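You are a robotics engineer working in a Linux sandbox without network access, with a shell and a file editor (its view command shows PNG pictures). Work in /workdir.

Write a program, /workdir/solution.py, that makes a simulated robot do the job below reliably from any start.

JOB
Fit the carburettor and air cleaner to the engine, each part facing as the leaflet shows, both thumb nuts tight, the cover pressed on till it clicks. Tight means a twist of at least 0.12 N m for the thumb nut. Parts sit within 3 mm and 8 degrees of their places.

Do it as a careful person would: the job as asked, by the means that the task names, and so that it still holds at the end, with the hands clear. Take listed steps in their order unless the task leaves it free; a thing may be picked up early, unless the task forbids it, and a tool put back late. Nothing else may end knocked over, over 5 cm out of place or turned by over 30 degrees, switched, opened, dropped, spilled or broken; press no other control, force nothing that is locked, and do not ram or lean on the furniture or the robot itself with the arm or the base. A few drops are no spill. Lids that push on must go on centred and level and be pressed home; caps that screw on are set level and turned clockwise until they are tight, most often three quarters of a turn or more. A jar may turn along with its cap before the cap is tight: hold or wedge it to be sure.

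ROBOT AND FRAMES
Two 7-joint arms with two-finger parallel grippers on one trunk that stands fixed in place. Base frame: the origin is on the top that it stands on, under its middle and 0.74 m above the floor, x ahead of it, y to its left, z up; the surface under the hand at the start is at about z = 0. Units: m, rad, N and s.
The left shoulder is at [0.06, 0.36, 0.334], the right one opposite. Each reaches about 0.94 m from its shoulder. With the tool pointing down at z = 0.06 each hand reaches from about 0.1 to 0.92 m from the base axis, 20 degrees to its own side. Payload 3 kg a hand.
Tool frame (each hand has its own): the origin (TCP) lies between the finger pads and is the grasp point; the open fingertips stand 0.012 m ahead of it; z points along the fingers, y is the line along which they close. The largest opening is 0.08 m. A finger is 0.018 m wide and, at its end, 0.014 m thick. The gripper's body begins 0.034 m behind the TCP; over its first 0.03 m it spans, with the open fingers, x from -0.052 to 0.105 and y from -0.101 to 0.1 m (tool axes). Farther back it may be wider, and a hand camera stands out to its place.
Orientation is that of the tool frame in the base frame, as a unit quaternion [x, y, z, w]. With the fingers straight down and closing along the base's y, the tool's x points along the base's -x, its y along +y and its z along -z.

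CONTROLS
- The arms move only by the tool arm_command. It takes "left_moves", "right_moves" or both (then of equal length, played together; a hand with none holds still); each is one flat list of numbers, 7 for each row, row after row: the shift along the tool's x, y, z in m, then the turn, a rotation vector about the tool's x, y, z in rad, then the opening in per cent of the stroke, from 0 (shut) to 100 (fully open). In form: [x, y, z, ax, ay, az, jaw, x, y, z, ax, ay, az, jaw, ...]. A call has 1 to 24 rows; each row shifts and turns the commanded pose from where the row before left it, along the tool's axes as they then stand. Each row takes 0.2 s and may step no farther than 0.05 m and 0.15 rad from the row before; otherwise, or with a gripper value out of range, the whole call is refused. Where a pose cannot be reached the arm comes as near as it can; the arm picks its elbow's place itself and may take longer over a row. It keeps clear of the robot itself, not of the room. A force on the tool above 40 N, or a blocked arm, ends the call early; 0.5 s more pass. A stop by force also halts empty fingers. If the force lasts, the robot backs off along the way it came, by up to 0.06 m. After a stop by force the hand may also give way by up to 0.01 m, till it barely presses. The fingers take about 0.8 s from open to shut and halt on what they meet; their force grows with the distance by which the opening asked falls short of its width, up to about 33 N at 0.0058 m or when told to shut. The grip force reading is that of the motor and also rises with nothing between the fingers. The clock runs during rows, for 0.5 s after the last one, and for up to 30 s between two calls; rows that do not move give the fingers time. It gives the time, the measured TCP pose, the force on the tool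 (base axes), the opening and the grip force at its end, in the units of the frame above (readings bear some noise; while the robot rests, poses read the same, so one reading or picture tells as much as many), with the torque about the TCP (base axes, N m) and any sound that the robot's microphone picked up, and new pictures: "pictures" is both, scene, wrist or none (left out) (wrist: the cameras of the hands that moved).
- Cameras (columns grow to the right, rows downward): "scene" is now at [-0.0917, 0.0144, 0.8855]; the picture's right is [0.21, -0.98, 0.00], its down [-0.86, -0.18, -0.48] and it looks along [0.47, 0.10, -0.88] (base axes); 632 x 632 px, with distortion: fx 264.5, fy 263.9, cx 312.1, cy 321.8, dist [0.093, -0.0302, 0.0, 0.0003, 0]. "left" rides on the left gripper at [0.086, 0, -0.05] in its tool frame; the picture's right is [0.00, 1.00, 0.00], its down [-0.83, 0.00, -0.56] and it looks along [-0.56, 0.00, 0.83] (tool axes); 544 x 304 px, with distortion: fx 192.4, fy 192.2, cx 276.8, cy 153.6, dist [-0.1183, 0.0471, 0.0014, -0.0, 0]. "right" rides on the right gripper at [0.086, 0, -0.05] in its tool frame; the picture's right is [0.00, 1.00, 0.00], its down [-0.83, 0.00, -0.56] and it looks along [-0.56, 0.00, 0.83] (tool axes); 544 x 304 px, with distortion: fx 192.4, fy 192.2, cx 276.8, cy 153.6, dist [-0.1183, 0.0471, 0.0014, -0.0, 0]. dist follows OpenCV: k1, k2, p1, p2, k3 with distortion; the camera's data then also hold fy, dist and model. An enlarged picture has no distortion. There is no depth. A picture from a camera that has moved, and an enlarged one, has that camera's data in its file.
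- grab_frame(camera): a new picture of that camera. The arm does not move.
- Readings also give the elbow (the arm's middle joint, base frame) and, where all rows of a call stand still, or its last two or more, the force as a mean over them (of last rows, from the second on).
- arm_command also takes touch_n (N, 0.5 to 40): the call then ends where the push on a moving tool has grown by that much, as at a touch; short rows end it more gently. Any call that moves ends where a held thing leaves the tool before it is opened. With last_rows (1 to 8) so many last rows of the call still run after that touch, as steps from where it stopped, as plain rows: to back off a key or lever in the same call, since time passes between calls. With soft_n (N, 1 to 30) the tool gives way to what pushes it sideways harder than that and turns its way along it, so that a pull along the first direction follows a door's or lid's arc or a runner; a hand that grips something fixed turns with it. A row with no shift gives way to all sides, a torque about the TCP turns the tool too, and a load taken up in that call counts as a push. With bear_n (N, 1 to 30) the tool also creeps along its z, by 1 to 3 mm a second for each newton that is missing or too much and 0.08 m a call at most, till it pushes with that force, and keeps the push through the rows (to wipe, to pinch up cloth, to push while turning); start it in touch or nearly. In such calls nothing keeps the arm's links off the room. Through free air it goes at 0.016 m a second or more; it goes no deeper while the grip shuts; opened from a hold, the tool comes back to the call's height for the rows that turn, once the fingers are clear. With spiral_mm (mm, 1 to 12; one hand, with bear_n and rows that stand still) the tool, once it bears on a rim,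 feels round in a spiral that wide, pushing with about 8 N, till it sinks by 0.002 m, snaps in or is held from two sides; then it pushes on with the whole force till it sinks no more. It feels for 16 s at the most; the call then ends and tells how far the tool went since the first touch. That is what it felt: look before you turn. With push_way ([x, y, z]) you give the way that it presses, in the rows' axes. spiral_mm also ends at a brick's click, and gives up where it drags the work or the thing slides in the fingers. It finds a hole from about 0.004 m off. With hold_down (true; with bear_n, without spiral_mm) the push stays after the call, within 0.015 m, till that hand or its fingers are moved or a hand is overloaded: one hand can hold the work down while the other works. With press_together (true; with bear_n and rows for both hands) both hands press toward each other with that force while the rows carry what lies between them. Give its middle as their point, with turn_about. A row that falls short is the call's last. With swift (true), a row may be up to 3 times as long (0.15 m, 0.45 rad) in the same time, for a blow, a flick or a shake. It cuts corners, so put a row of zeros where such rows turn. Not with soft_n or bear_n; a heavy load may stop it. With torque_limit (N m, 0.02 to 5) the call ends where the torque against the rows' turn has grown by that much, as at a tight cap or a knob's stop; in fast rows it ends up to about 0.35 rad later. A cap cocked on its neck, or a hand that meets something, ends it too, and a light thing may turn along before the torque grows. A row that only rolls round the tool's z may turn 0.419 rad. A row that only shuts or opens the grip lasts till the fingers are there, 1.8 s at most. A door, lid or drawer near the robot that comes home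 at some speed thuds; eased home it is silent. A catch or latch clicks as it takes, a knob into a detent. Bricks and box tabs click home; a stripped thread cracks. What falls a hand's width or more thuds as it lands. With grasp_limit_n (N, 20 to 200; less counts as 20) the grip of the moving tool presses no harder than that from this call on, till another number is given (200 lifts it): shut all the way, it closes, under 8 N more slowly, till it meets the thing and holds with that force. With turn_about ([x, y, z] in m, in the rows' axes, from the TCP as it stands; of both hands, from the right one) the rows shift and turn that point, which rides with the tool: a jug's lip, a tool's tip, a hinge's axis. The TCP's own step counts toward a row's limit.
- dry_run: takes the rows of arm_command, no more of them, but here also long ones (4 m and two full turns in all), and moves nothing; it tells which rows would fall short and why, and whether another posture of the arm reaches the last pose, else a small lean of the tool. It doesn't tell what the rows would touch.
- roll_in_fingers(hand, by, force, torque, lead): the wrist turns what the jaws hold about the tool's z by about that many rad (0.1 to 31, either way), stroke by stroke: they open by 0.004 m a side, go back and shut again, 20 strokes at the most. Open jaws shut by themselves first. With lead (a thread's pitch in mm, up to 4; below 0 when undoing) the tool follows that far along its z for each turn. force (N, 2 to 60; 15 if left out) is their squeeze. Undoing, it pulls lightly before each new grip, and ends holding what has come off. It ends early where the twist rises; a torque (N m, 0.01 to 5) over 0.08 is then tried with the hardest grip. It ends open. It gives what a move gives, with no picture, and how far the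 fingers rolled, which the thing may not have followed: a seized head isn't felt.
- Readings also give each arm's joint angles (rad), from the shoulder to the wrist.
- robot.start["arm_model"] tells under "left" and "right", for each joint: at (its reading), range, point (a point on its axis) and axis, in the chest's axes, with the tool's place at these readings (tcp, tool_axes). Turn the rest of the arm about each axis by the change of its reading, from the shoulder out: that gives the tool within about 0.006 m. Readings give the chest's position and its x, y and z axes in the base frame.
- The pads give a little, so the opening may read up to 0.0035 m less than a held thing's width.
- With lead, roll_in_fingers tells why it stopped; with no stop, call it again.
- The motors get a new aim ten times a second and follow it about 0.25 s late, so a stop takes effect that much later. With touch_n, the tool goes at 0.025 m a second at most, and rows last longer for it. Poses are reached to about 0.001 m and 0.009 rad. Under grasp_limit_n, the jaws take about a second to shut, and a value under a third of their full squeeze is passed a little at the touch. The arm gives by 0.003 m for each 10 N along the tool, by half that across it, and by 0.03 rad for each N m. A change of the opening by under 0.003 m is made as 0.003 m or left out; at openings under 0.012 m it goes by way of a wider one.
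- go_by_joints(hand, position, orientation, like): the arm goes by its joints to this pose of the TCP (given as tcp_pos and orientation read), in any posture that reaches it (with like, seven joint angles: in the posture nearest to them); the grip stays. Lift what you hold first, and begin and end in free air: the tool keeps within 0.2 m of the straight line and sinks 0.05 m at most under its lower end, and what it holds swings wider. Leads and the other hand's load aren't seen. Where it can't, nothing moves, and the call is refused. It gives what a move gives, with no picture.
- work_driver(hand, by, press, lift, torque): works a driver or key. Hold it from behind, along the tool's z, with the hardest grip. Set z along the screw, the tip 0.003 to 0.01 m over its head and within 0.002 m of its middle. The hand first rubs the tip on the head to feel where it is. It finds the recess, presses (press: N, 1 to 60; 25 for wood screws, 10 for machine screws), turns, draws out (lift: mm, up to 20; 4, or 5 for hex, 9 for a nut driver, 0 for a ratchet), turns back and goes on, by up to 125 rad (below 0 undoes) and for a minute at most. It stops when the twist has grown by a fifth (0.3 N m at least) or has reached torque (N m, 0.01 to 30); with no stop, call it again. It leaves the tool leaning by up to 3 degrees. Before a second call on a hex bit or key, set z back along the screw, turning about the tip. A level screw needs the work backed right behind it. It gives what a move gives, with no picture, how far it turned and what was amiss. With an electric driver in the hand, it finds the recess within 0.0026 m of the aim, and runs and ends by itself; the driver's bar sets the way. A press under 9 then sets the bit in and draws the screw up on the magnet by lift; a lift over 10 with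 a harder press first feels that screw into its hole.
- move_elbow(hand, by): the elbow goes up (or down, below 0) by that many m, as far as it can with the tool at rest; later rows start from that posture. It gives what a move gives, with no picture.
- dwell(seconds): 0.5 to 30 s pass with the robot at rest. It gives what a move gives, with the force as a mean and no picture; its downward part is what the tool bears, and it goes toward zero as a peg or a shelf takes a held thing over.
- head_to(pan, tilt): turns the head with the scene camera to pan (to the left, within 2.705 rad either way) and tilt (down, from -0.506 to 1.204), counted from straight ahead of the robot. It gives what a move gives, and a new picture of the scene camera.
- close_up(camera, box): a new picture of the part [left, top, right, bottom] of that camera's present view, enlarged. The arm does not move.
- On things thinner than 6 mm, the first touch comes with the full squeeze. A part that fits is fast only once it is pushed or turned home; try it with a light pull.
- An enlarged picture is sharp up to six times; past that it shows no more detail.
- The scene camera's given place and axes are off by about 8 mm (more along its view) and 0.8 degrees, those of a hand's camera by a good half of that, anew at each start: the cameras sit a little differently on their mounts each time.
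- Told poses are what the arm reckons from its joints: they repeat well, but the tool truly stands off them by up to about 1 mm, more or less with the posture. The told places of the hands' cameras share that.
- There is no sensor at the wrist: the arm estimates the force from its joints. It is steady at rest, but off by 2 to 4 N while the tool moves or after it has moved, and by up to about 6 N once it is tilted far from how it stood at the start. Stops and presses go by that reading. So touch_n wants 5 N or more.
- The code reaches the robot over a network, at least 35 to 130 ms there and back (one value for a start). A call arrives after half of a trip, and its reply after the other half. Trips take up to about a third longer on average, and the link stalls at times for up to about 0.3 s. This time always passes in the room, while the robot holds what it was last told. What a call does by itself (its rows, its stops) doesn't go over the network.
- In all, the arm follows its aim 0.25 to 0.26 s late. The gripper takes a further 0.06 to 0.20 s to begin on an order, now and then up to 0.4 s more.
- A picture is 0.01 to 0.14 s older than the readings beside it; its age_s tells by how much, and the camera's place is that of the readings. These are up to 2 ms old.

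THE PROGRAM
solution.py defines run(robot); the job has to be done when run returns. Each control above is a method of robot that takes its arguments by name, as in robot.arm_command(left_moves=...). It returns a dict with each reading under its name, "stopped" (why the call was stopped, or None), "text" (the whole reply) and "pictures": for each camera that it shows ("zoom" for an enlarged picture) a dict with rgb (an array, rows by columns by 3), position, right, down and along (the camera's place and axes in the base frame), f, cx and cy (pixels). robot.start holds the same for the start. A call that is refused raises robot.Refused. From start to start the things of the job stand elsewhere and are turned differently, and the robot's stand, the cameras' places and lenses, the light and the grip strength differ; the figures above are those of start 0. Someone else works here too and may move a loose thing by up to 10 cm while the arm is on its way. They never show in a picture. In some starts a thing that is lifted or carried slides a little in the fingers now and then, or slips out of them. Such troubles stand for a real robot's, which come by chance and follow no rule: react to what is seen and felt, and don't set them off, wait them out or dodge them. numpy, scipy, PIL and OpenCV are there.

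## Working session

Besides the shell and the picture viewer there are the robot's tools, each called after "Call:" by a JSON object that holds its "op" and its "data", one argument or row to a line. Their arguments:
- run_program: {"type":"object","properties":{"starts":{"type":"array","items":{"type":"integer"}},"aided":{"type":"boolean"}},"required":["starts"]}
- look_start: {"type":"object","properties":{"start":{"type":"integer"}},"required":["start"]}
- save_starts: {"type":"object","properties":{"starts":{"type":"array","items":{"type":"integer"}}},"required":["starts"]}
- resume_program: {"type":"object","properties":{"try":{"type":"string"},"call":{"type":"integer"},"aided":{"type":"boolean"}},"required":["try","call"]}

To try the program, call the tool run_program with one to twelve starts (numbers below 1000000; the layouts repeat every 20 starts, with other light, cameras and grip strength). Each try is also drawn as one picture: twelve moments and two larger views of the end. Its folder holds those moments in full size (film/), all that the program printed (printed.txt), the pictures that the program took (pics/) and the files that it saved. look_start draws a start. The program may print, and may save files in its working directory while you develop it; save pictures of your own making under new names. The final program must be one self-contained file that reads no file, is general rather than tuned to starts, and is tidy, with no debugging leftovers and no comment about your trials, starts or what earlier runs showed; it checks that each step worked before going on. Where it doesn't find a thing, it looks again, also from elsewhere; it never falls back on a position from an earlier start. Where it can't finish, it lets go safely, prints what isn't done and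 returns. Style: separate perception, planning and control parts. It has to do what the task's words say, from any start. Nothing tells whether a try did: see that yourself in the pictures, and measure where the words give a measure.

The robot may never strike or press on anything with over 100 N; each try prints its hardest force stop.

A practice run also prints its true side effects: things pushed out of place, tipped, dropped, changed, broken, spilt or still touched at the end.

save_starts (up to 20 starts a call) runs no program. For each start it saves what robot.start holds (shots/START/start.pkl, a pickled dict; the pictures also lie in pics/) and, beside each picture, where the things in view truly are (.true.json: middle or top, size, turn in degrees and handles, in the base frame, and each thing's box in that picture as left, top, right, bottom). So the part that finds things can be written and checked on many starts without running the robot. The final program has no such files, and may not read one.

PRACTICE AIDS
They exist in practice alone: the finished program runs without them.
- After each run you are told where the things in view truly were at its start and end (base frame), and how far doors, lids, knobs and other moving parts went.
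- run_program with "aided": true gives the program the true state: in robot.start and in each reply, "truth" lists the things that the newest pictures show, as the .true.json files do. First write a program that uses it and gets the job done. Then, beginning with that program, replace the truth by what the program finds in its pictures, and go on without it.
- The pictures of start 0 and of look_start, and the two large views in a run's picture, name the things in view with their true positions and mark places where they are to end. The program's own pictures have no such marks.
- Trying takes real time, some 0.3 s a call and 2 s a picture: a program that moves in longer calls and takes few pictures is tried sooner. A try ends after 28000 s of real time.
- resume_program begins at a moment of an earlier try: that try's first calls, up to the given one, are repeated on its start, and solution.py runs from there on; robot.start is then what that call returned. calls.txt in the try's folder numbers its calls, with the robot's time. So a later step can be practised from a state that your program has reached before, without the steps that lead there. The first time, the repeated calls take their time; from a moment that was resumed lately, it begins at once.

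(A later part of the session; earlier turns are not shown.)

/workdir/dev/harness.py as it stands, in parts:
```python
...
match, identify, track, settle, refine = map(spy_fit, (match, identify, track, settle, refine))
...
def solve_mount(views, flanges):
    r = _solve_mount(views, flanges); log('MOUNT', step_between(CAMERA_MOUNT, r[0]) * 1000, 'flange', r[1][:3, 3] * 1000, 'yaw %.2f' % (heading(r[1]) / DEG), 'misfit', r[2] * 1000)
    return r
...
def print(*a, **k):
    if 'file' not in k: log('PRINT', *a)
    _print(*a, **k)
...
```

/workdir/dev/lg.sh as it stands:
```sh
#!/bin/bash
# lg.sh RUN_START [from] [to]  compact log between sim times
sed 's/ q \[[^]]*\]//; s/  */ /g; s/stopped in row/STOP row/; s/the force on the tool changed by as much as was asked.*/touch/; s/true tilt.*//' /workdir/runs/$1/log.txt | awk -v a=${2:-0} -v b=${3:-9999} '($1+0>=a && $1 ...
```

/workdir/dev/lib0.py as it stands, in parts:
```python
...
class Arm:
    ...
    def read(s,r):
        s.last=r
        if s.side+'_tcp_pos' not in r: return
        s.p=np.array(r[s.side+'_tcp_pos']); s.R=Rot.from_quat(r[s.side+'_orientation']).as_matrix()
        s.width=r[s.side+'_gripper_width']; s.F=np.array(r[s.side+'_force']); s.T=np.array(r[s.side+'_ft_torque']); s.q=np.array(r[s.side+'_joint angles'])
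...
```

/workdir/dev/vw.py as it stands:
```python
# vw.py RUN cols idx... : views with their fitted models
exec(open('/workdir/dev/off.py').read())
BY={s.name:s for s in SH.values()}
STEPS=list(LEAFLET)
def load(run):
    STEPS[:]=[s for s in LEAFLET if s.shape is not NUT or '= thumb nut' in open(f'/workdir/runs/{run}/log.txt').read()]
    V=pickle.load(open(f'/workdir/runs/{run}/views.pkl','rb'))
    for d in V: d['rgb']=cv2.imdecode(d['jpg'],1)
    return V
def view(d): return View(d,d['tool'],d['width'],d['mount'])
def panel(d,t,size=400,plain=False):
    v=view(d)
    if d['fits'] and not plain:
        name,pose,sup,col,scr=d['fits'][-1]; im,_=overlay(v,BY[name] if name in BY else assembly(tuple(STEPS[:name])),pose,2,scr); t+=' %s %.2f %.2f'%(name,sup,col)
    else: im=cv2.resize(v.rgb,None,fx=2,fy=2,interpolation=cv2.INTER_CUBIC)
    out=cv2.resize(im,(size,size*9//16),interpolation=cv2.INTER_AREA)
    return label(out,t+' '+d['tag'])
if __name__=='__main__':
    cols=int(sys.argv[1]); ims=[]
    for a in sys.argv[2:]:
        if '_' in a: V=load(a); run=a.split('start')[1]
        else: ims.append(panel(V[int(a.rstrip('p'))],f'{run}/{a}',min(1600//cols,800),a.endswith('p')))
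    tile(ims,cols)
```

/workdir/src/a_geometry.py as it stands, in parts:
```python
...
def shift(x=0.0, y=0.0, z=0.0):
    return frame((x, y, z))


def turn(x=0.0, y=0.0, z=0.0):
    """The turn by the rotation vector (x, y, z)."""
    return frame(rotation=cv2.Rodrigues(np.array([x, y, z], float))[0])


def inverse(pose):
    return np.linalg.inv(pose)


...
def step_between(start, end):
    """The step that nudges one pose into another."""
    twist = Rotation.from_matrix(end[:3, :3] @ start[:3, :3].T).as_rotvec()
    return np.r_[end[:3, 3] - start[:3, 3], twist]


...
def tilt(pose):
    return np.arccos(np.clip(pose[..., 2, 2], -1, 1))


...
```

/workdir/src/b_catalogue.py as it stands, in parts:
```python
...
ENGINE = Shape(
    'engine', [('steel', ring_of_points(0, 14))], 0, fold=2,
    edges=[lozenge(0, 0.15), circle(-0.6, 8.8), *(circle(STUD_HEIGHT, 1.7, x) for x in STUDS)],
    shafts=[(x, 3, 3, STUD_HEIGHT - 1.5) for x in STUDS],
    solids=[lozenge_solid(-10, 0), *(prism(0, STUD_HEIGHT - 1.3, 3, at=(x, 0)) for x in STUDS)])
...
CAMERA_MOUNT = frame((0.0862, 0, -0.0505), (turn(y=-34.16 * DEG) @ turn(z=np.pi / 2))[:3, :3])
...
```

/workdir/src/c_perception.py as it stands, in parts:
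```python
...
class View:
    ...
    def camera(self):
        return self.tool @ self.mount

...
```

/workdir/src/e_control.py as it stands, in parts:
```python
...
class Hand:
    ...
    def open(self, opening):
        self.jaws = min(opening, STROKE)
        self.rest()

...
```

```bash
cd /workdir
grep -h "END" runs/017_*/log.txt | tr '\n' ';'; echo; head -3 runs/017_start41/log.txt | cut -c1-600
for s in 40 41 44 53 54 55 59; do echo "== $s"; W=260 dev/lg.sh 017_start$s | awk '/===== filter cover/{f=1} f' | grep "touch_n': 11\|touch_n': 38\|sight_seated\|sound\|click" | sed "s/{'touch_n': //" ; done
```

```text
 364.0 END cpu 14.2 real 966; 303.3 END cpu 13.0 real 941; 340.2 END cpu 14.7 real 990; 342.1 END cpu 13.3 real 921; 117.8 END cpu 8.0 real 186; 179.8 END cpu 8.2 real 367; 267.4 END cpu 11.3 real 485; 376.3 END cpu 14.5 real 947; 305.7 END cpu 12.2 real 782; 367.8 END cpu 15.1 real 1038; 246.4 END cpu 10.3 real 446; 311.8 END cpu 12.7 real 732;
   2.2 ['chest axes', 'chest position', 'head pan, tilt', 'left_elbow', 'left_force', 'left_ft_torque', 'left_grip_force', 'left_gripper_width', 'left_joint angles', 'left_orientation', 'left_tcp_pos', 'pictures', 'right_elbow', 'right_force', 'right_ft_torque', 'right_grip_force', 'right_gripper_width', 'right_joint angles', 'right_orientation', 'right_tcp_pos', 'stopped', 'text', 'time_s', 'truth']
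   2.2 #1 l go_ 0  p [299.4 660.  379.9] F [ 1.1 -0.6 -0.5] w 80.0 g 0 q [-0.9 -0.5  0.   2.5  0.   1.2 -0. ] 
   3.7 #2 r go_ 0  p [ 365.1 -100.3  419.8] F [ 0.7 -0.1  1.2] w 80.0 g 0 q [ 0.6 -0.3  0.   2.2  0.2  1.6  0.6] 
== 40
 355.5 #287 l arm 6 11.0} p [375.9 147.1 237.4] F [-2.3 -0.6 1.5] w 35.0 g 40 
 357.5 #288 l arm 6 11.0} p [376.3 146.4 214. ] F [-0.8 -0.8 3.8] w 35.0 g 39 STOP row 6 (left hand): touch
 359.9 #289 l arm 11 38.0} p [376.7 145.9 210.6] F [-2.2 -0.6 4.4] w 35.2 g 40 heard: snap | stops so far: 1, the hardest at 46 N | STOP row 9 (left hand): the force on the tool passed its limit at 46 N (the readings are from after the stop); the c
== 41
 294.8 #254 r arm 6 11.0} p [376.1 53.4 238.1] F [0.4 3.9 1.9] w 34.5 g 44 
 296.9 #255 r arm 6 11.0} p [375.8 54.2 214.5] F [2.9 1.1 3.2] w 34.5 g 43 STOP row 6 (right hand): touch
 299.3 #256 r arm 11 38.0} p [375.1 54.4 212.5] F [-0.3 0.1 2.7] w 34.3 g 43 heard: snap | STOP row 9 (right hand): touch
== 44
 332.3 #264 r arm 6 11.0} p [377.7 -48.9 238.1] F [-1.5 -1.8 0. ] w 35.0 g 43 
 334.5 #265 r arm 6 11.0} p [378.1 -47.9 214.1] F [-0.5 -1.7 1.5] w 35.0 g 42 STOP row 6 (right hand): touch
 336.8 #266 r arm 11 38.0} p [379.5 -47. 212.4] F [-1.8 -1.9 3.6] w 35.1 g 43 heard: snap | stops so far: 1, the hardest at 45 N | STOP row 9 (right hand): the force on the tool passed its limit at 45 N (the readings are from after the stop); the c
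== 53
 368.1 #298 r arm 6 11.0} p [375. 59.9 234.8] F [-0.1 -2.1 -1.6] w 34.6 g 35 
 370.0 #299 r arm 6 11.0} p [375.1 59.6 214.8] F [-2.1 -3.5 -3.9] w 34.2 g 34 heard: snap | STOP row 6 (right hand): touch
 372.3 #300 r arm 11 38.0} p [375.4 59.3 213.2] F [-0.7 -3.7 -1.6] w 34.2 g 35 stops so far: 1, the hardest at 41 N | STOP row 8 (right hand): the force on the tool passed its limit at 41 N (the readings are from after the stop); the commanded pose
== 54
 297.6 #250 r arm 6 11.0} p [377.1 51.2 236.1] F [-1.7 -1.4 -1. ] w 35.0 g 35 
 299.6 #251 r arm 6 11.0} p [377.5 52.4 213.7] F [-0.1 0.2 1.1] w 35.0 g 36 STOP row 6 (right hand): touch
 302.0 #252 r arm 11 38.0} p [378. 53.6 210.9] F [-0.1 -0.4 3.5] w 35.0 g 35 heard: snap | stops so far: 1, the hardest at 41 N | STOP row 10 (right hand): the force on the tool passed its limit at 41 N (the readings are from after the stop); the c
== 55
 358.9 #299 r arm 6 11.0} p [377.8 54.5 236.8] F [-0.3 4. 0.2] w 34.4 g 42 
 360.9 #300 r arm 6 11.0} p [378.4 55.5 214.5] F [-0.4 1.4 3. ] w 34.4 g 42 STOP row 6 (right hand): touch
 363.3 #301 r arm 11 38.0} p [377.7 54.7 212.1] F [0.1 1.4 3.1] w 34.3 g 42 heard: snap | stops so far: 1, the hardest at 47 N | STOP row 9 (right hand): the force on the tool passed its limit at 47 N (the readings are from after the stop); the com
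== 59
 303.6 #259 r arm 6 11.0} p [ 375.5 -148.9 236.5] F [ 1.2 -1. 0.7] w 34.4 g 30 
 305.7 #260 r arm 6 11.0} p [ 375.7 -148.8 213.1] F [1.5 2.5 0.1] w 34.4 g 31 STOP row 6 (right hand): touch
 307.9 #261 r arm 11 38.0} p [ 376.4 -147.2 210.3] F [1.1 0.9 0.8] w 34.4 g 31 heard: snap | STOP row 8 (right hand): touch
```

```bash
cd /workdir && for s in 40 41 42 44 53 54 55 59; do echo "== $s"; W=160 dev/lg.sh 017_start$s | grep -B1 "NOT SEATED" | grep -v "NOT SEATED\|^--"; done; echo; for s in 49 50 58 42; do echo "== $s"; W=170 dev/lg.sh 017_start$s | grep "carburettor" | grep -v PLAN| head -14; done
```

```text
== 40
 268.2 v69 <genexpr> refine filter base sup 0.91 col 0.98 [374.2 150.9 163.8] tilt 3.6 yaw -91.0 ERR [-0.8 1.9 3.8] 
== 41
 221.4 v66 <genexpr> refine filter base sup 0.88 col 0.98 [375.4 50.1 162.1] tilt 3.1 yaw -89.6 ERR [-0.6 0.1 2.1] 
== 42
 127.7 v43 <genexpr> refine insulator block sup 0.84 col 1.00 [377.8 50.6 110.1] tilt 2.2 yaw -88.7 ERR [2.8 0.6 2.1] 
 152.6 v49 <genexpr> refine baffle plate sup 0.98 col 0.85 [376.1 50.9 119.3] tilt 3.8 yaw -88.9 ERR [1.1 0.9 3.5] 
 176.1 v55 <genexpr> refine gasket sup 0.99 col 0.57 [375.4 50.9 120.3] tilt 0.5 yaw -90.6 ERR [0.4 0.9 2.3] 
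 214.5 v64 <genexpr> refine carburettor sup 0.87 col 0.46 [376.1 50.4 138.7] tilt 0.4 yaw -89.4 ERR [0.6 0.3 2.8] 
 296.0 v82 <genexpr> refine pre-filter sleeve sup 0.95 col 0.38 [375.9 49.9 174.9] tilt 3.8 yaw -91.7 ERR [-0.1 -0.1 -1.1] 
 340.2 v88 <genexpr> refine filter cover sup 0.86 col 1.00 [375.8 50.5 186.1] tilt 0.3 yaw -89.9 ERR [0.8 0.5 1.1] 
== 44
 255.1 v66 <genexpr> refine filter base sup 0.91 col 0.97 [375.5 -48.8 162.3] tilt 2.9 yaw -90.1 ERR [0.5 0.2 2.3] 
 310.6 v78 <genexpr> refine pre-filter sleeve sup 0.98 col 0.50 [376.4 -49.1 174.9] tilt 3.1 yaw -89.8 ERR [ 1.4 -0.1 -1.1] 
== 53
== 54
 225.9 v62 <genexpr> refine filter base sup 0.85 col 0.98 [375.4 50. 163.3] tilt 3.2 yaw -88.8 ERR [0.4 0. 3.3] 
== 55
 185.0 v55 <genexpr> refine gasket sup 0.99 col 0.88 [375.3 48.8 120.4] tilt 1.6 yaw -89.9 ERR [ 0.3 -0.2 2.4] 
 211.2 v61 <genexpr> refine carburettor sup 0.79 col 0.73 [376. 49.3 139.8] tilt 1.7 yaw -89.4 ERR [-0.5 -0.7 3.6] 
 240.6 v67 <genexpr> refine filter base sup 0.85 col 0.94 [375.3 50.4 162.7] tilt 3.2 yaw -89.0 ERR [0.3 1.4 2.7] 
== 59
 231.2 v67 <genexpr> refine filter base sup 0.91 col 0.99 [ 375.2 -149.8 162.2] tilt 3.0 yaw -89.9 ERR [1.2 0.2 2.2] 

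== 49
 24.1 v15 seek identify carburettor sup 0.37 col 0.23 [492.3 1.1 25.9] tilt 19.5 yaw -91.3 ERR [ 5.3 -313.7 1.3] 
 24.1 v16 seek identify carburettor sup 0.51 col 0.12 [523.2 66.6 30.1] tilt 6.0 yaw 92.0 ERR [ 50.7 -252.2 3.5] 
 24.1 v17 seek identify carburettor sup 0.38 col 0.00 [403. -42.1 33.6] tilt 0.0 yaw -0.3 ERR [ -79. -366.6 6.6] 
 49.3 v26 seek identify carburettor sup 0.31 col 0.49 [302.9 405.1 32. ] tilt 0.0 yaw 90.0 ERR [-169.6 86.1 5. ] 
 49.3 v27 seek identify carburettor sup 0.76 col 0.80 [483.6 325.5 27.5] tilt 0.0 yaw 7.5 ERR [2.6 0.8 0.5] 
 169.7 ===== carburettor cpu 7.3 real 351
 172.0 v55 inspect track carburettor sup 0.86 col 0.81 [482.4 323.7 28.5] tilt 0.0 yaw 7.7 ERR [ 1.4 -1. 1.5] 
 172.0 PRINT carburettor: there is no way to take hold of it
 173.2 v56 inspect track carburettor sup 0.87 col 0.79 [482.3 324.1 28.6] tilt 0.0 yaw 7.5 ERR [ 1.3 -0.6 1.6] 
 173.2 PRINT carburettor: there is no way to take hold of it
 174.3 v57 inspect track carburettor sup 0.86 col 0.79 [482.4 324.1 28.5] tilt 0.0 yaw 7.4 ERR [ 1.4 -0.6 1.5] 
 174.3 PRINT carburettor: there is no way to take hold of it
 175.3 v58 inspect track carburettor sup 0.86 col 0.80 [482.4 324.1 28.5] tilt 0.0 yaw 7.4 ERR [ 1.4 -0.6 1.5] 
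 175.3 PRINT carburettor: there is no way to take hold of it
== 50
 22.4 v13 seek identify carburettor sup 0.41 col 0.02 [520.6 111.6 29.5] tilt 3.7 yaw -83.4 ERR [ 68.9 -285.3 2.8] 
 22.4 v14 seek identify carburettor sup 0.50 col 0.00 [353.4 78.5 21. ] tilt 15.0 yaw -82.6 ERR [ -98. -318.7 -4.1] 
 22.4 v15 seek identify carburettor sup 0.40 col 0.05 [516. 167.4 32.1] tilt 2.6 yaw -72.2 ERR [ 64.2 -231. 4.7] 
 45.4 v24 seek identify carburettor sup 0.30 col 0.49 [297.1 510.7 26.2] tilt 14.1 yaw -177.9 ERR [-145. 120.1 0.1] 
 45.4 v25 seek identify carburettor sup 0.76 col 0.88 [439.1 402.4 27.3] tilt 0.0 yaw 71.5 ERR [1.6 0.1 0.3] 
 193.7 ===== carburettor cpu 7.5 real 373
 197.7 v59 pick track carburettor sup 0.86 col 0.37 [439.3 401.9 27. ] tilt 1.0 yaw 71.0 ERR [ 1.8 -0.4 0.1] 
 199.1 v60 pick track carburettor sup 0.97 col 0.07 [438.9 402. 27.8] tilt 0.0 yaw 71.2 ERR [ 1.3 -0.3 0.8] 
 199.1 v60 pick refine carburettor sup 0.84 col 0.07 [438.9 402.1 27.7] tilt 0.5 yaw 71.2 ERR [ 1.4 -0.2 0.8] 
 199.1 v60 pick settle carburettor sup 0.86 col 0.07 [438.7 402.2 27.9] tilt 0.0 yaw -108.6 ERR [-11.8 8.5 0.9] 
 199.1 PRINT carburettor: it lies otherwise than it seemed
 204.7 v61 pick track carburettor sup 0.84 col 0.39 [439.4 401.9 27.4] tilt 1.0 yaw 71.1 ERR [ 1.8 -0.4 0.5] 
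 204.7 PRINT carburettor: it lies otherwise than it seemed
 210.0 v62 pick track carburettor sup 0.83 col 0.36 [439.6 402.3 27.3] tilt 0.9 yaw 71.1 ERR [ 2.1 -0.1 0.4] 
== 58
 22.8 v16 seek identify carburettor sup 0.42 col 0.16 [545. 55.2 31. ] tilt 0.0 yaw 89.9 ERR [ 92.5 -226.8 4. ] 
 22.8 v17 seek identify carburettor sup 0.40 col 0.26 [493.4 4.2 23.4] tilt 20.6 yaw -89.7 ERR [ 26.3 -274. -0.9] 
 22.8 v18 seek identify carburettor sup 0.00 col 0.21 [ 587.6 -415.1 30.9] tilt 0.0 yaw 84.0 ERR [ 134.9 -697.9 3.9] 
 47.0 v27 seek identify carburettor sup 0.33 col 0.50 [298.2 408.1 14.1] tilt 14.5 yaw -1.1 ERR [-163.8 120.8 -11. ] 
 47.0 v28 seek identify carburettor sup 0.87 col 0.81 [465.6 283.4 26.3] tilt 0.0 yaw -33.3 ERR [-0.2 -1.7 -0.7] 
 188.4 ===== carburettor cpu 7.6 real 382
 198.0 v59 pick track carburettor sup 0.89 col 0.75 [466.2 282.9 26.8] tilt 0.0 yaw -33.4 ERR [ 0.4 -2.3 -0.2] 
 199.4 v60 pick track carburettor sup 0.95 col 0.38 [465.8 283.4 27.2] tilt 0.0 yaw -33.3 ERR [ 0. -1.8 0.2] 
 199.4 v60 pick refine carburettor sup 0.90 col 0.38 [465.7 283.3 27.3] tilt 0.9 yaw -33.8 ERR [-0.2 -1.9 0.4] 
 199.4 v60 pick settle carburettor sup 0.90 col 0.38 [465.9 283.4 27.3] tilt 0.0 yaw 146.7 ERR [11.7 8.6 0.3] 
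 199.4 PRINT carburettor: it lies otherwise than it seemed
 205.5 v61 pick track carburettor sup 0.88 col 0.75 [465.8 283.4 26.9] tilt 0.0 yaw -33.4 ERR [ 0.1 -1.8 -0.1] 
 205.5 PRINT carburettor: it lies otherwise than it seemed
 210.9 v62 pick track carburettor sup 0.90 col 0.76 [465.8 283.3 26.9] tilt 0.0 yaw -33.2 ERR [ 0. -1.8 -0.1] 
== 42
 21.6 v14 seek identify carburettor sup 0.43 col 0.28 [495.4 3. 22.8] tilt 7.2 yaw -90.2 ERR [ 60. -360. -3.2] 
 21.6 v15 seek identify carburettor sup 0.40 col 0.10 [384.7 -25.1 30.1] tilt 5.9 yaw 88.2 ERR [ -35.9 -392.4 3.5] 
 21.6 v16 seek identify carburettor sup 0.38 col 0.00 [553.8 -95.3 38.7] tilt 13.2 yaw -91.2 ERR [ 118.5 -458. 10.8] 
 43.7 v25 seek identify carburettor sup 0.82 col 0.83 [423.8 367.7 28.4] tilt 4.5 yaw 95.0 ERR [3.4 1.4 2. ] 
 176.1 ===== carburettor cpu 8.0 real 369
 180.3 v56 pick track carburettor sup 0.91 col 0.39 [420.8 367.4 29.4] tilt 0.0 yaw 95.3 ERR [0.5 1.1 2.4] 
 181.6 v57 pick track carburettor sup 0.92 col 0.34 [420.7 368.2 30. ] tilt 0.0 yaw 95.6 ERR [0.4 1.9 3. ] 
 181.6 v57 pick refine carburettor sup 0.81 col 0.34 [420.5 367.7 30.1] tilt 0.6 yaw 95.4 ERR [0.2 1.4 3.2] 
 181.6 v57 pick settle carburettor sup 0.84 col 0.34 [420.1 367.7 30.4] tilt 0.0 yaw -84.8 ERR [-15.5 4. 3.4] 
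 181.6 PRINT carburettor: it lies otherwise than it seemed
 187.1 v58 pick track carburettor sup 0.86 col 0.44 [421.1 367.5 29.5] tilt 0.0 yaw 95.2 ERR [0.8 1.2 2.5] 
 187.1 PRINT carburettor: it lies otherwise than it seemed
 192.1 v59 pick track carburettor sup 0.87 col 0.45 [420.8 367.9 29.3] tilt 0.0 yaw 95.3 ERR [0.4 1.5 2.3] 
 193.5 v60 pick track carburettor sup 0.95 col 0.34 [421.1 367.6 29.9] tilt 0.0 yaw 95.1 ERR [0.7 1.3 2.9] 
```

```bash
cd /workdir && for s in 40 41 42 44 48 49 50 53 54 55 58 59; do grep MOUNT runs/017_start$s/log.txt | sed "s/  */ /g; s/^/$s/"; done; python3 dev/vw.py 3 017_start41 66 017_start54 62 017_start42 43 49 55 64 017_start55 61 017_start50 60 59
```

```text
40 19.9 MOUNT [-3.1 3.4 1.9 1.4 14. 12.4] flange [375. 150.6 97.7] yaw -90.50 misfit [0.8 0.4 0.6 0.4 0.5]
40 42.4 MOUNT [ 2.3 3.2 -4.2 1.1 5.3 8.5] flange [374.9 150. 98. ] yaw -90.25 misfit [0.1 0.2 0.2 0.2 0.2]
41 21.4 MOUNT [-0.5 -3.3 -8.7 9.1 -3.5 -8.4] flange [375.1 49.7 98.1] yaw -89.96 misfit [0.2 0.2 0.3 0.1 0.1]
41 44.5 MOUNT [-1.3 5.1 1. 3.2 -0.8 6.1] flange [375.3 49.9 98.1] yaw -89.99 misfit [0.1 0.2 0.2 0.2 0.1]
42 19.7 MOUNT [-1.4 -4. -2.5 5.5 -0.8 -2.7] flange [375.2 50.1 97.7] yaw -90.12 misfit [0.1 0.2 0.3 0.2 0.1]
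42 41.8 MOUNT [-5.1 0. 6.2 -1.5 6. 3.9] flange [375.6 50.5 99. ] yaw -89.97 misfit [0.4 1.1 0.5 0.4 1. ]
44 20.9 MOUNT [ 1.3 2.8 -1.6 -5.4 10.1 -1.6] flange [376. -49.7 98.1] yaw -90.04 misfit [0.1 0.4 0.3 0.3 0.1]
44 45.1 MOUNT [ 9.4 2.5 -7.1 4.7 2.4 -6.6] flange [374.9 -50. 98.5] yaw -89.95 misfit [0.2 0.4 0.4 0.4 0.3]
48 20.3 MOUNT [-0.7 -2.7 -5.4 -5.1 -5.6 -0.6] flange [375. 50.2 97.9] yaw -89.81 misfit [0.1 0.2 0.2 0.1 0.1]
48 43.8 MOUNT [ -2.5 2.4 -1.9 -5.7 2.7 -12.4] flange [374.6 50.4 97.6] yaw -89.73 misfit [0.2 0.1 0.2 0.1 0.1]
49 22.0 MOUNT [-7.2 -4.9 2.1 7.3 0.4 3. ] flange [375.2 49.8 98.4] yaw -90.54 misfit [0.4 0.4 0.4 1.8 0.5]
49 47.0 MOUNT [ -1.4 -1.1 2.2 -4.7 -10.5 -7.5] flange [375.3 49.6 98.4] yaw -89.92 misfit [0.2 0.3 0.4 0.2 0.1]
50 20.7 MOUNT [ 4.2 -2.3 1.7 -3.9 10. -0.4] flange [375.1 150. 98. ] yaw -89.78 misfit [0.2 0.2 0.2 0.1 0.3]
50 43.3 MOUNT [-1.6 -0.6 0.8 -2.2 -3.8 -3.1] flange [375.3 150.3 98.1] yaw -89.95 misfit [0.1 0.1 0.2 0.1 0.1]
53 21.2 MOUNT [-1.6 -0.2 -1. 4.2 0.8 8.4] flange [375.1 50.2 98.4] yaw -90.32 misfit [0.2 0.2 0.3 0.2 0.1]
53 44.7 MOUNT [ 1.7 -0. 0.2 0.2 -8. 0.9] flange [375.4 49.6 98.2] yaw -90.02 misfit [0.1 0.2 0.3 0.2 0.1]
54 21.2 MOUNT [-5.5 -1.1 2.9 -5.8 8.5 0.9] flange [374.9 49.5 98.1] yaw -90.10 misfit [0.3 1.1 0.2 0.3 0.3]
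54 43.1 MOUNT [-5.7 0.5 1.9 -7.6 0.8 3.8] flange [375.4 50.1 98.3] yaw -90.22 misfit [0.4 1.2 0.4 0.4 0.4]
55 19.8 MOUNT [-3.1 -5.2 5.8 -3.8 -2.1 -2.2] flange [375.2 50. 98. ] yaw -89.94 misfit [0.2 0.1 0.2 0.9 0.3]
55 42.4 MOUNT [-6.3 -4.3 2.8 3.9 -0.5 -4. ] flange [375. 50.1 98.8] yaw -89.89 misfit [0.7 0.8 0.7 0.9 0.9]
58 20.6 MOUNT [ 2.4 -0.8 1.8 -2. 8.1 -3.3] flange [375.3 49.2 98. ] yaw -90.13 misfit [0.1 0.1 0.2 0.2 0.1]
58 45.0 MOUNT [-5.5 -2.3 -4.2 -5.7 1.4 14.2] flange [374.8 50.3 97.6] yaw -90.11 misfit [0.3 0.3 1.1 0.2 0.3]
59 21.1 MOUNT [ 2.4 0.1 -3.4 -0.5 -4.1 -3.6] flange [ 374.7 -150.3 97.9] yaw -89.91 misfit [0.3 0.2 0.4 0.3 0.3]
59 42.6 MOUNT [-1.1 3.3 -8.4 0.3 0.8 -5.4] flange [ 374.6 -150. 97.9] yaw -90.13 misfit [0.3 0.1 0.2 0.1 0.1]
```

View /workdir/pics/a.png

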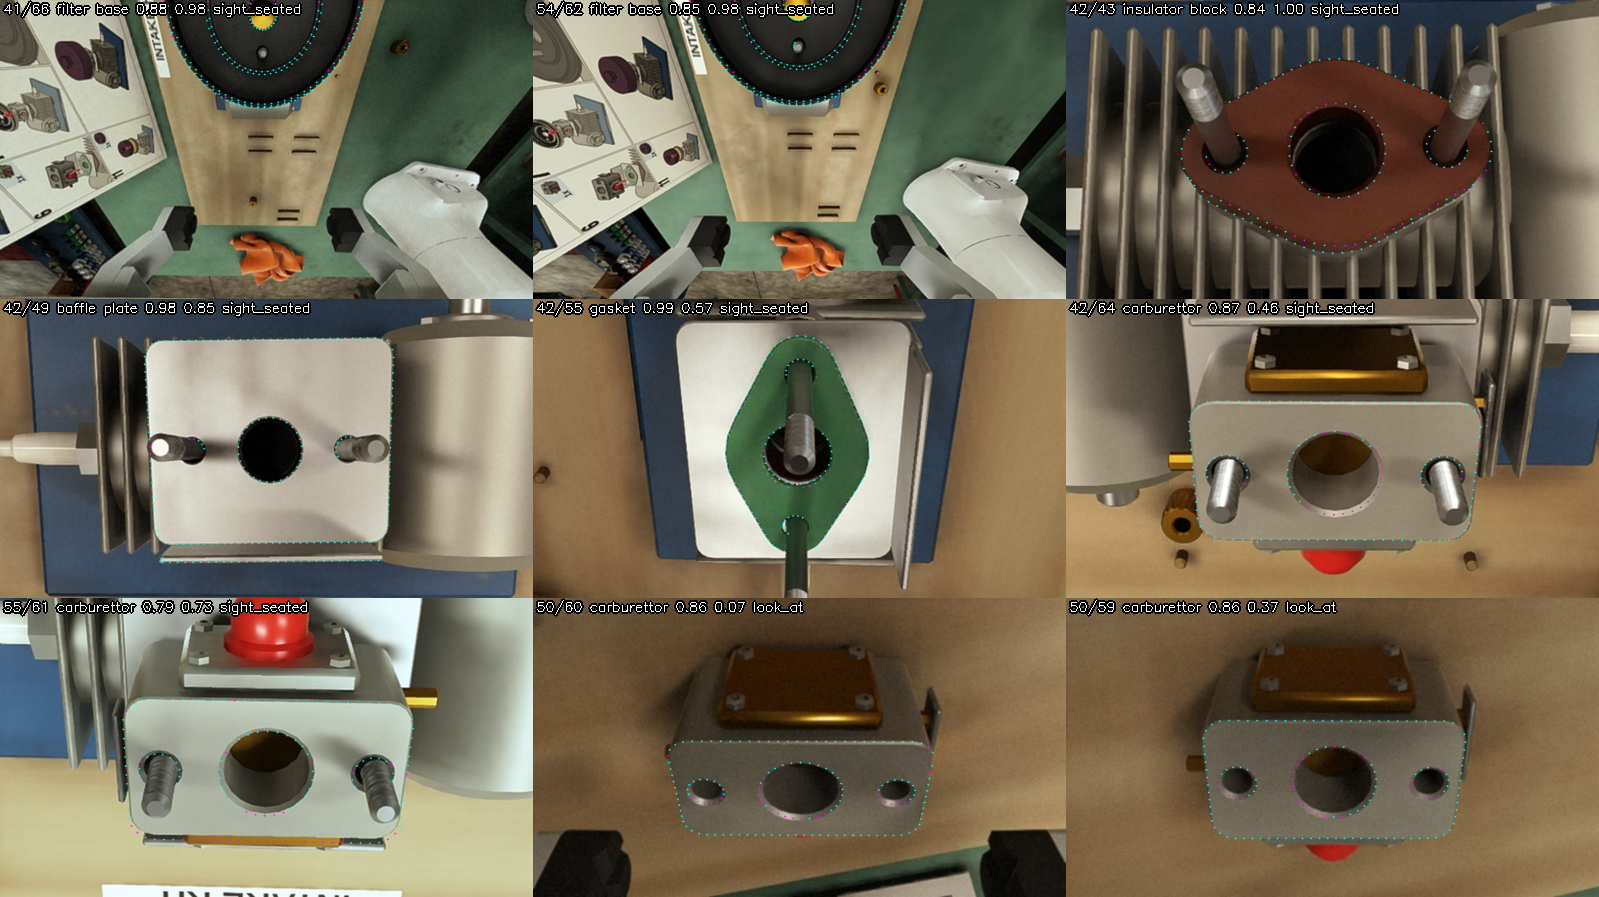

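```bash
cd /workdir && python3 - <<'EOF'
import pickle,numpy as np
L=pickle.load(open('dev/layouts.pkl','rb'))
for n in (0,1,9,10): print([t for t in L[n] if 'leaflet' in t['name']])
print([ (t['centre'][0],round(t['centre'][1]-[u for u in L[n] if u['name']=='filter base'][0]['centre'][1]-.195,3),t['yaw']) for n in range(20) for t in L[n] if 'leaflet' in t['name']])
EOF
W=150 dev/lg.sh 017_start42 20 43 | grep "calibrate"; W=150 dev/lg.sh 017_start55 20 43 | grep "calibrate"; W=150 dev/lg.sh 017_start49 5 23 | grep "calibrate"; python3 dev/vw.py 3 017_start42 18 19 22 017_start55 19 20 22 017_start49 6 017_start54 4 017_start40 3
```

```text
[{'name': 'intake leaflet', 'centre': [0.643, 0.186, 0.133], 'size': [0.42, 0.193, 0.265], 'yaw': -89.0, 'tilt': 0, 'foot_top_z': [0.0, 0.265], 'box': [-25, 117, 245, 265]}]
[{'name': 'intake leaflet', 'centre': [0.645, 0.05, 0.133], 'size': [0.42, 0.193, 0.265], 'yaw': -90.0, 'tilt': 0, 'foot_top_z': [0.0, 0.265], 'box': [-20, 124, 236, 258]}]
[{'name': 'intake leaflet', 'centre': [0.648, 0.045, 0.133], 'size': [0.42, 0.193, 0.265], 'yaw': -90.0, 'tilt': 0, 'foot_top_z': [0.0, 0.265], 'box': [-22, 95, 213, 255]}]
[{'name': 'intake leaflet', 'centre': [0.645, 0.227, 0.133], 'size': [0.42, 0.193, 0.265], 'yaw': -90.0, 'tilt': 0, 'foot_top_z': [0.0, 0.265], 'box': [37, 111, 263, 243]}]
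[(0.643, 0.036, -89.0), (0.645, 0.0, -90.0), (0.648, -0.002, -92.0), (0.646, -0.001, -89.0), (0.643, 0.021, -91.0), (0.644, 0.082, -90.0), (0.652, -0.008, -89.0), (0.646, 0.006, -88.0), (0.641, 0.025, -91.0), (0.648, -0.005, -90.0), (0.645, 0.077, -90.0), (0.648, -0.01, -91.0), (0.645, 0.035, -92.0), (0.647, -0.033, -90.0), (0.64, 0.019, -89.0), (0.64, -0.016, -91.0), (0.652, -0.052, -91.0), (0.649, 0.025, -91.0), (0.647, -0.019, -90.0), (0.644, 0.021, -91.0)]
 29.7 v18 calibrate match engine sup 0.98 col 0.50 [375. 50.9 107.5] tilt 0.2 yaw -89.6 ERR [0. 0.9 9.5] 
 32.5 v19 calibrate match engine sup 0.92 col 0.46 [377.5 53.3 105.4] tilt 2.1 yaw -89.3 ERR [2.5 3.3 7.4] 
 35.3 v20 calibrate match engine sup 0.95 col 0.51 [371.6 54.2 106.8] tilt 0.3 yaw -89.8 ERR [-3.4 4.2 8.8] 
 38.8 v21 calibrate match engine sup 0.90 col 0.57 [373.1 46.8 107.1] tilt 0.5 yaw -89.6 ERR [-1.9 -3.2 9.1] 
 41.8 v22 calibrate match engine sup 0.91 col 0.52 [375.5 51.1 106.1] tilt 1.9 yaw -90.2 ERR [0.5 1.1 8.1] 
 30.3 v20 calibrate match engine sup 0.98 col 0.96 [374.8 57.8 105.1] tilt 0.7 yaw -90.2 ERR [-0.2 7.8 7.1] 
 33.1 v21 calibrate match engine sup 0.91 col 0.81 [381.7 52.1 100.7] tilt 1.2 yaw -90.0 ERR [6.7 2.1 2.7] 
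 35.9 v22 calibrate match engine sup 0.96 col 0.95 [374.8 57. 99. ] tilt 1.1 yaw -90.4 ERR [-0.2 7. 1. ] 
 39.4 v23 calibrate match engine sup 0.89 col 0.70 [368.6 48.5 99.7] tilt 1.3 yaw -89.8 ERR [-6.4 -1.5 1.7] 
 42.4 v24 calibrate match engine sup 0.92 col 0.91 [374.1 55.2 101.1] tilt 1.2 yaw -90.6 ERR [-0.9 5.2 3.1] 
 8.5 v3 calibrate match engine sup 0.99 col 0.94 [365.2 49.6 102.9] tilt 0.4 yaw -90.0 ERR [-9.8 -0.4 4.9] 
 12.2 v4 calibrate match engine sup 0.97 col 0.85 [371.1 58.3 100.6] tilt 0.4 yaw -89.9 ERR [-3.9 8.3 2.6] 
 15.2 v5 calibrate match engine sup 0.92 col 0.76 [365.6 48.3 99.7] tilt 0.2 yaw -89.9 ERR [-9.4 -1.7 1.7] 
 18.8 v6 calibrate match engine sup 0.73 col 0.35 [375.6 42.5 94.3] tilt 1.3 yaw -92.5 ERR [ 0.6 -7.5 -3.7] 
 22.0 v7 calibrate match engine sup 0.95 col 0.72 [367.1 46.8 102. ] tilt 0.4 yaw -90.2 ERR [-7.9 -3.2 4. ] 
```

View /workdir/pics/a.png

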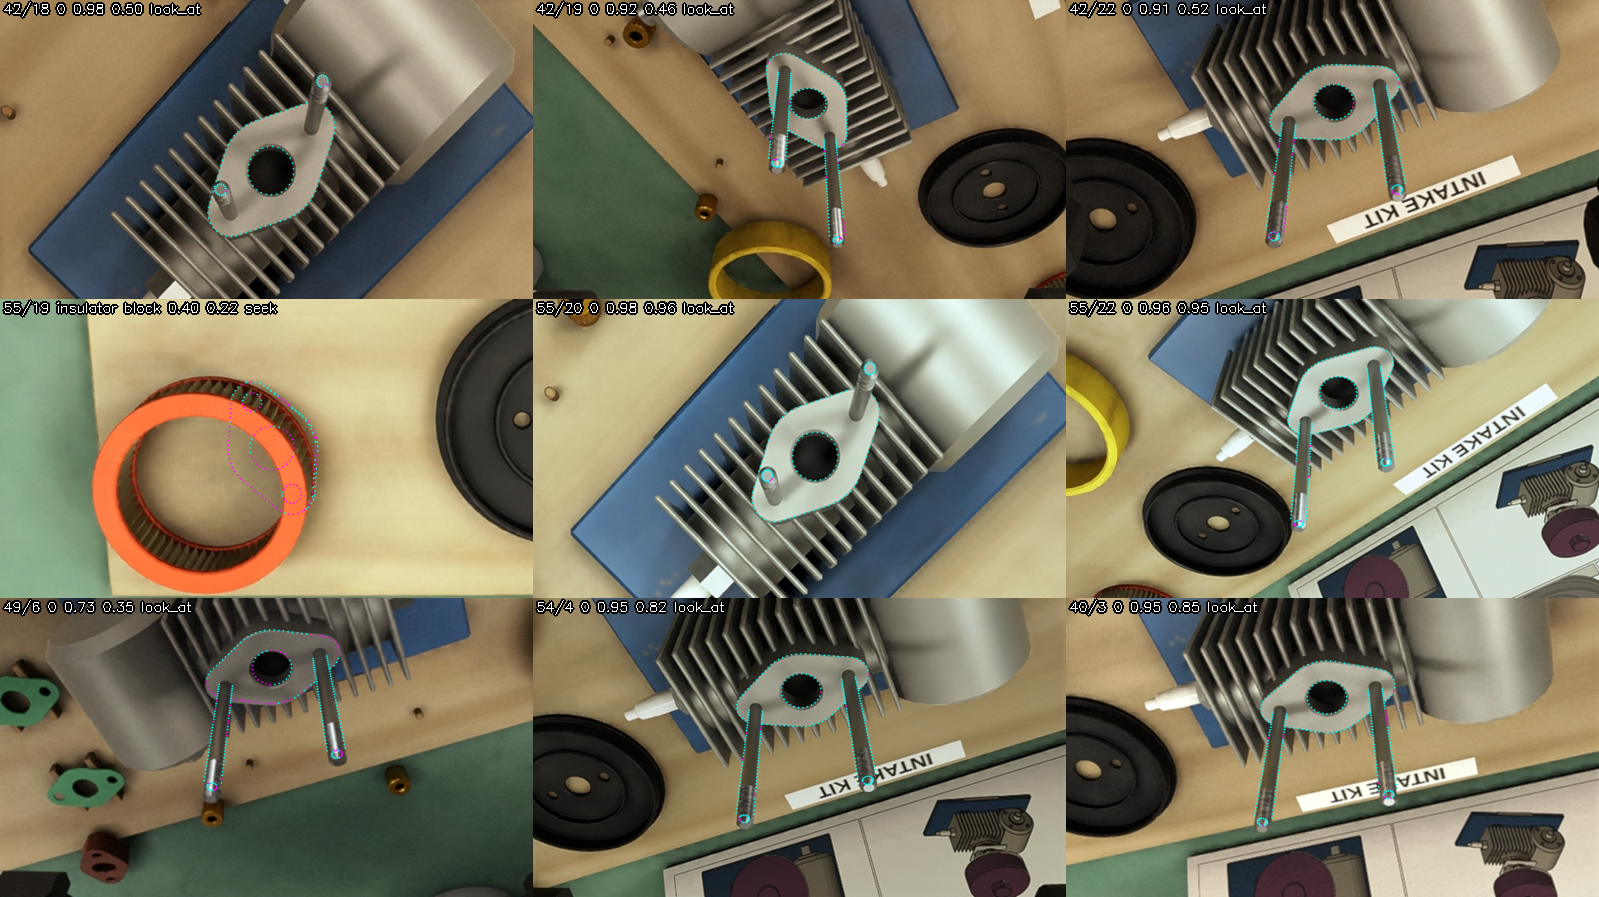

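```bash
cd /workdir && cat > dev/t11.py <<'EOF'
import sys; args=sys.argv[1:]; sys.argv=sys.argv[:1]
exec(open('/workdir/dev/vw.py').read().split("if __name__")[0])
Y={0:.15,10:.15,4:-.05,19:-.15}
import os
if not os.path.exists('dev/cal.pkl'):
    C=[]
    for s in (40,41,42,44,48,49,50,53,54,55,58,59):
        V=load(f'017_start{s}')
        for side in ('right','left'):
            cal=[d for d in V if d['side']==side and d['fits'] and d['fits'][-1][0]==0 and d['tag']=='look_at' and np.allclose(d['mount'],CAMERA_MOUNT)]
            chk=[d for d in V if d['side']==side and d['fits'] and d['tag']=='look_at' and d['fits'][-1][0] in('gasket','baffle plate','pre-filter sleeve','filter element') and d['fits'][-1][1][2,3]<.03 and d['fits'][-1][2]>.8 and tilt(d['fits'][-1][1])<.02]
            C.append((s,side,cal,chk))
    pickle.dump(C,open('dev/cal.pkl','wb'))
C=pickle.load(open('dev/cal.pkl','rb'))
UP=np.array([8e-3,8e-3,8e-3,.012,.012,.1]); TIGHT=np.array([.5e-3]*3+[.004]*3)
for s,side,cal,chk in C:
    true=shift(.375,Y.get(s%20,.05),.098)@turn(z=-np.pi/2); out='%d %s'%(s,side[0])
    views=[view(d) for d in cal]
    for mode in ('old','new'):
        if mode=='old': fl=[d['fits'][-1][1] for d in cal]
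        else: fl=[match(ENGINE,v,[true@shift(.003,.004,0)@turn(z=a) for a in(-.06,0,.06)],.03,UP).pose for v in views]
        m,f,mis=solve_mount(views,fl)
        if mode=='new':
            out+=' (%.1f)'%(mis.max()*1000)
            for _ in range(2):
                for v in views: v.mount=m
                fl=[refine(ENGINE,[v],f,TIGHT).pose for v in views]
                m,f,mis=solve_mount(views,fl)
        zs=[]
        for d in chk:
            v=view(d); v.mount=m; sh=BY[d['fits'][-1][0]]; g=v.camera@inverse(d['tool']@d['mount'])@d['fits'][-1][1]
            zs.append(refine(sh,[v],g).pose[2,3]*1000-(19 if sh.height<.002 else 10))
        out+=' | %s mis %.1f f %s z %s'%(np.round(step_between(CAMERA_MOUNT,m)[:3]*1000,1),mis.max()*1000,np.round((f-true)[:3,3]*1000,1),np.round(np.mean(zs),1) if zs else '-')
    print(out)
EOF
python3 dev/t11.py
```

```text
40 r | [-3.1  3.4  1.9] mis 0.8 f [ 0.   0.6 -0.3] z 1.1 (0.4) | [-0.9  3.5  4.7] mis 0.4 f [ 0.1  0.5 -0.2] z -0.5
40 l | [ 2.3  3.2 -4.2] mis 0.2 f [-0.1 -0.  -0. ] z -0.7 (0.2) | [ 2.1  3.2 -4.1] mis 0.2 f [-0.2 -0.   0. ] z -0.8
41 r | [-0.5 -3.3 -8.7] mis 0.3 f [ 0.1 -0.3  0.1] z -0.3 (0.3) | [-0.3 -3.1 -8.7] mis 0.3 f [ 0.1 -0.3  0. ] z -0.3
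41 l | [-1.3  5.1  1. ] mis 0.2 f [ 0.3 -0.1  0.1] z 0.1 (0.2) | [-1.3  5.1  1.1] mis 0.2 f [ 0.3 -0.1  0.1] z 0.1
42 r | [-1.4 -4.  -2.5] mis 0.3 f [ 0.2  0.1 -0.3] z -1.0 (0.3) | [-1.5 -4.  -2.5] mis 0.2 f [ 0.2  0.1 -0.2] z -1.0
42 l | [-5.1  0.   6.2] mis 1.1 f [0.6 0.5 1. ] z 2.7 (0.7) | [-5.4  0.1  8.7] mis 0.2 f [0.5 0.3 0.1] z 0.3
44 r | [ 1.3  2.8 -1.6] mis 0.4 f [1.  0.3 0.1] z -0.6 (0.4) | [ 1.3  2.7 -1.6] mis 0.3 f [1.  0.3 0.1] z -0.6
44 l | [ 9.4  2.5 -7.1] mis 0.4 f [-0.1  0.   0.5] z -0.1 (0.4) | [10.1  2.7 -6.9] mis 0.3 f [-0.1 -0.   0.1] z -0.0
48 r | [-0.7 -2.7 -5.4] mis 0.2 f [ 0.   0.2 -0.1] z - (0.2) | [-0.9 -2.8 -5.5] mis 0.2 f [ 0.   0.2 -0. ] z -
48 l | [-2.5  2.4 -1.9] mis 0.2 f [-0.4  0.4 -0.4] z -0.6 (0.2) | [-2.6  2.3 -2.1] mis 0.2 f [-0.4  0.4 -0.3] z -0.4
49 r | [-7.2 -4.9  2.1] mis 1.8 f [ 0.2 -0.2  0.4] z 1.1 (0.8) | [-5.6 -5.   3.5] mis 0.2 f [-0.2  0.  -0.1] z 0.2
49 l | [-1.4 -1.1  2.2] mis 0.4 f [ 0.3 -0.4  0.4] z 0.4 (0.8) | [-1.2 -1.1  2.2] mis 0.3 f [ 0.4 -0.4  0.3] z 0.4
50 r | [ 4.2 -2.3  1.7] mis 0.3 f [0.1 0.  0. ] z 0.4 (0.3) | [ 4.3 -2.1  1.7] mis 0.2 f [0.2 0.  0. ] z 0.4
50 l | [-1.6 -0.6  0.8] mis 0.2 f [0.3 0.3 0.1] z -0.2 (0.7) | [-1.6 -0.7  0.9] mis 0.1 f [0.3 0.3 0.1] z -0.2
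53 r | [-1.6 -0.2 -1. ] mis 0.3 f [0.1 0.2 0.4] z 0.5 (0.3) | [-1.4  0.  -0.9] mis 0.2 f [0.1 0.2 0.3] z 0.4
53 l | [ 1.7 -0.   0.2] mis 0.3 f [ 0.4 -0.4  0.2] z -0.3 (0.3) | [1.7 0.1 0.3] mis 0.2 f [ 0.4 -0.4  0.2] z -0.4
54 r | [-5.5 -1.1  2.9] mis 1.1 f [-0.1 -0.5  0.1] z 0.6 (0.2) | [-4.9 -1.2  3.9] mis 0.1 f [ 0.1 -0.6 -0.2] z -0.2
54 l | [-5.7  0.5  1.9] mis 1.2 f [0.4 0.1 0.3] z -0.6 (0.3) | [-5.   0.4  3.1] mis 0.2 f [ 0.3 -0.1 -0.1] z -1.4
55 r | [-3.1 -5.2  5.8] mis 0.9 f [0.2 0.  0. ] z -0.1 (0.9) | [-2.7 -5.2  6.5] mis 0.2 f [ 0.   0.  -0.1] z -0.6
55 l | [-6.3 -4.3  2.8] mis 0.9 f [-0.   0.1  0.8] z 1.8 (0.9) | [-4.9 -4.4  5.9] mis 0.1 f [-0. -0. -0.] z -0.3
58 r | [ 2.4 -0.8  1.8] mis 0.2 f [ 0.3 -0.8 -0. ] z -0.1 (0.2) | [ 2.5 -1.   1.7] mis 0.1 f [ 0.2 -0.8 -0. ] z 0.0
58 l | [-5.5 -2.3 -4.2] mis 1.1 f [-0.2  0.3 -0.4] z -0.6 (0.2) | [-4.6 -2.3 -4.3] mis 0.2 f [-0.1  0.2 -0.1] z -0.3
59 r | [ 2.4  0.1 -3.4] mis 0.4 f [-0.3 -0.3 -0.1] z -1.2 (0.4) | [ 2.4 -0.3 -3.5] mis 0.3 f [-0.3 -0.2 -0.1] z -1.0
59 l | [-1.1  3.3 -8.4] mis 0.3 f [-0.4 -0.  -0.1] z -1.6 (0.2) | [-1.6  3.3 -8.9] mis 0.1 f [-0.3  0.  -0.1] z -1.3
```

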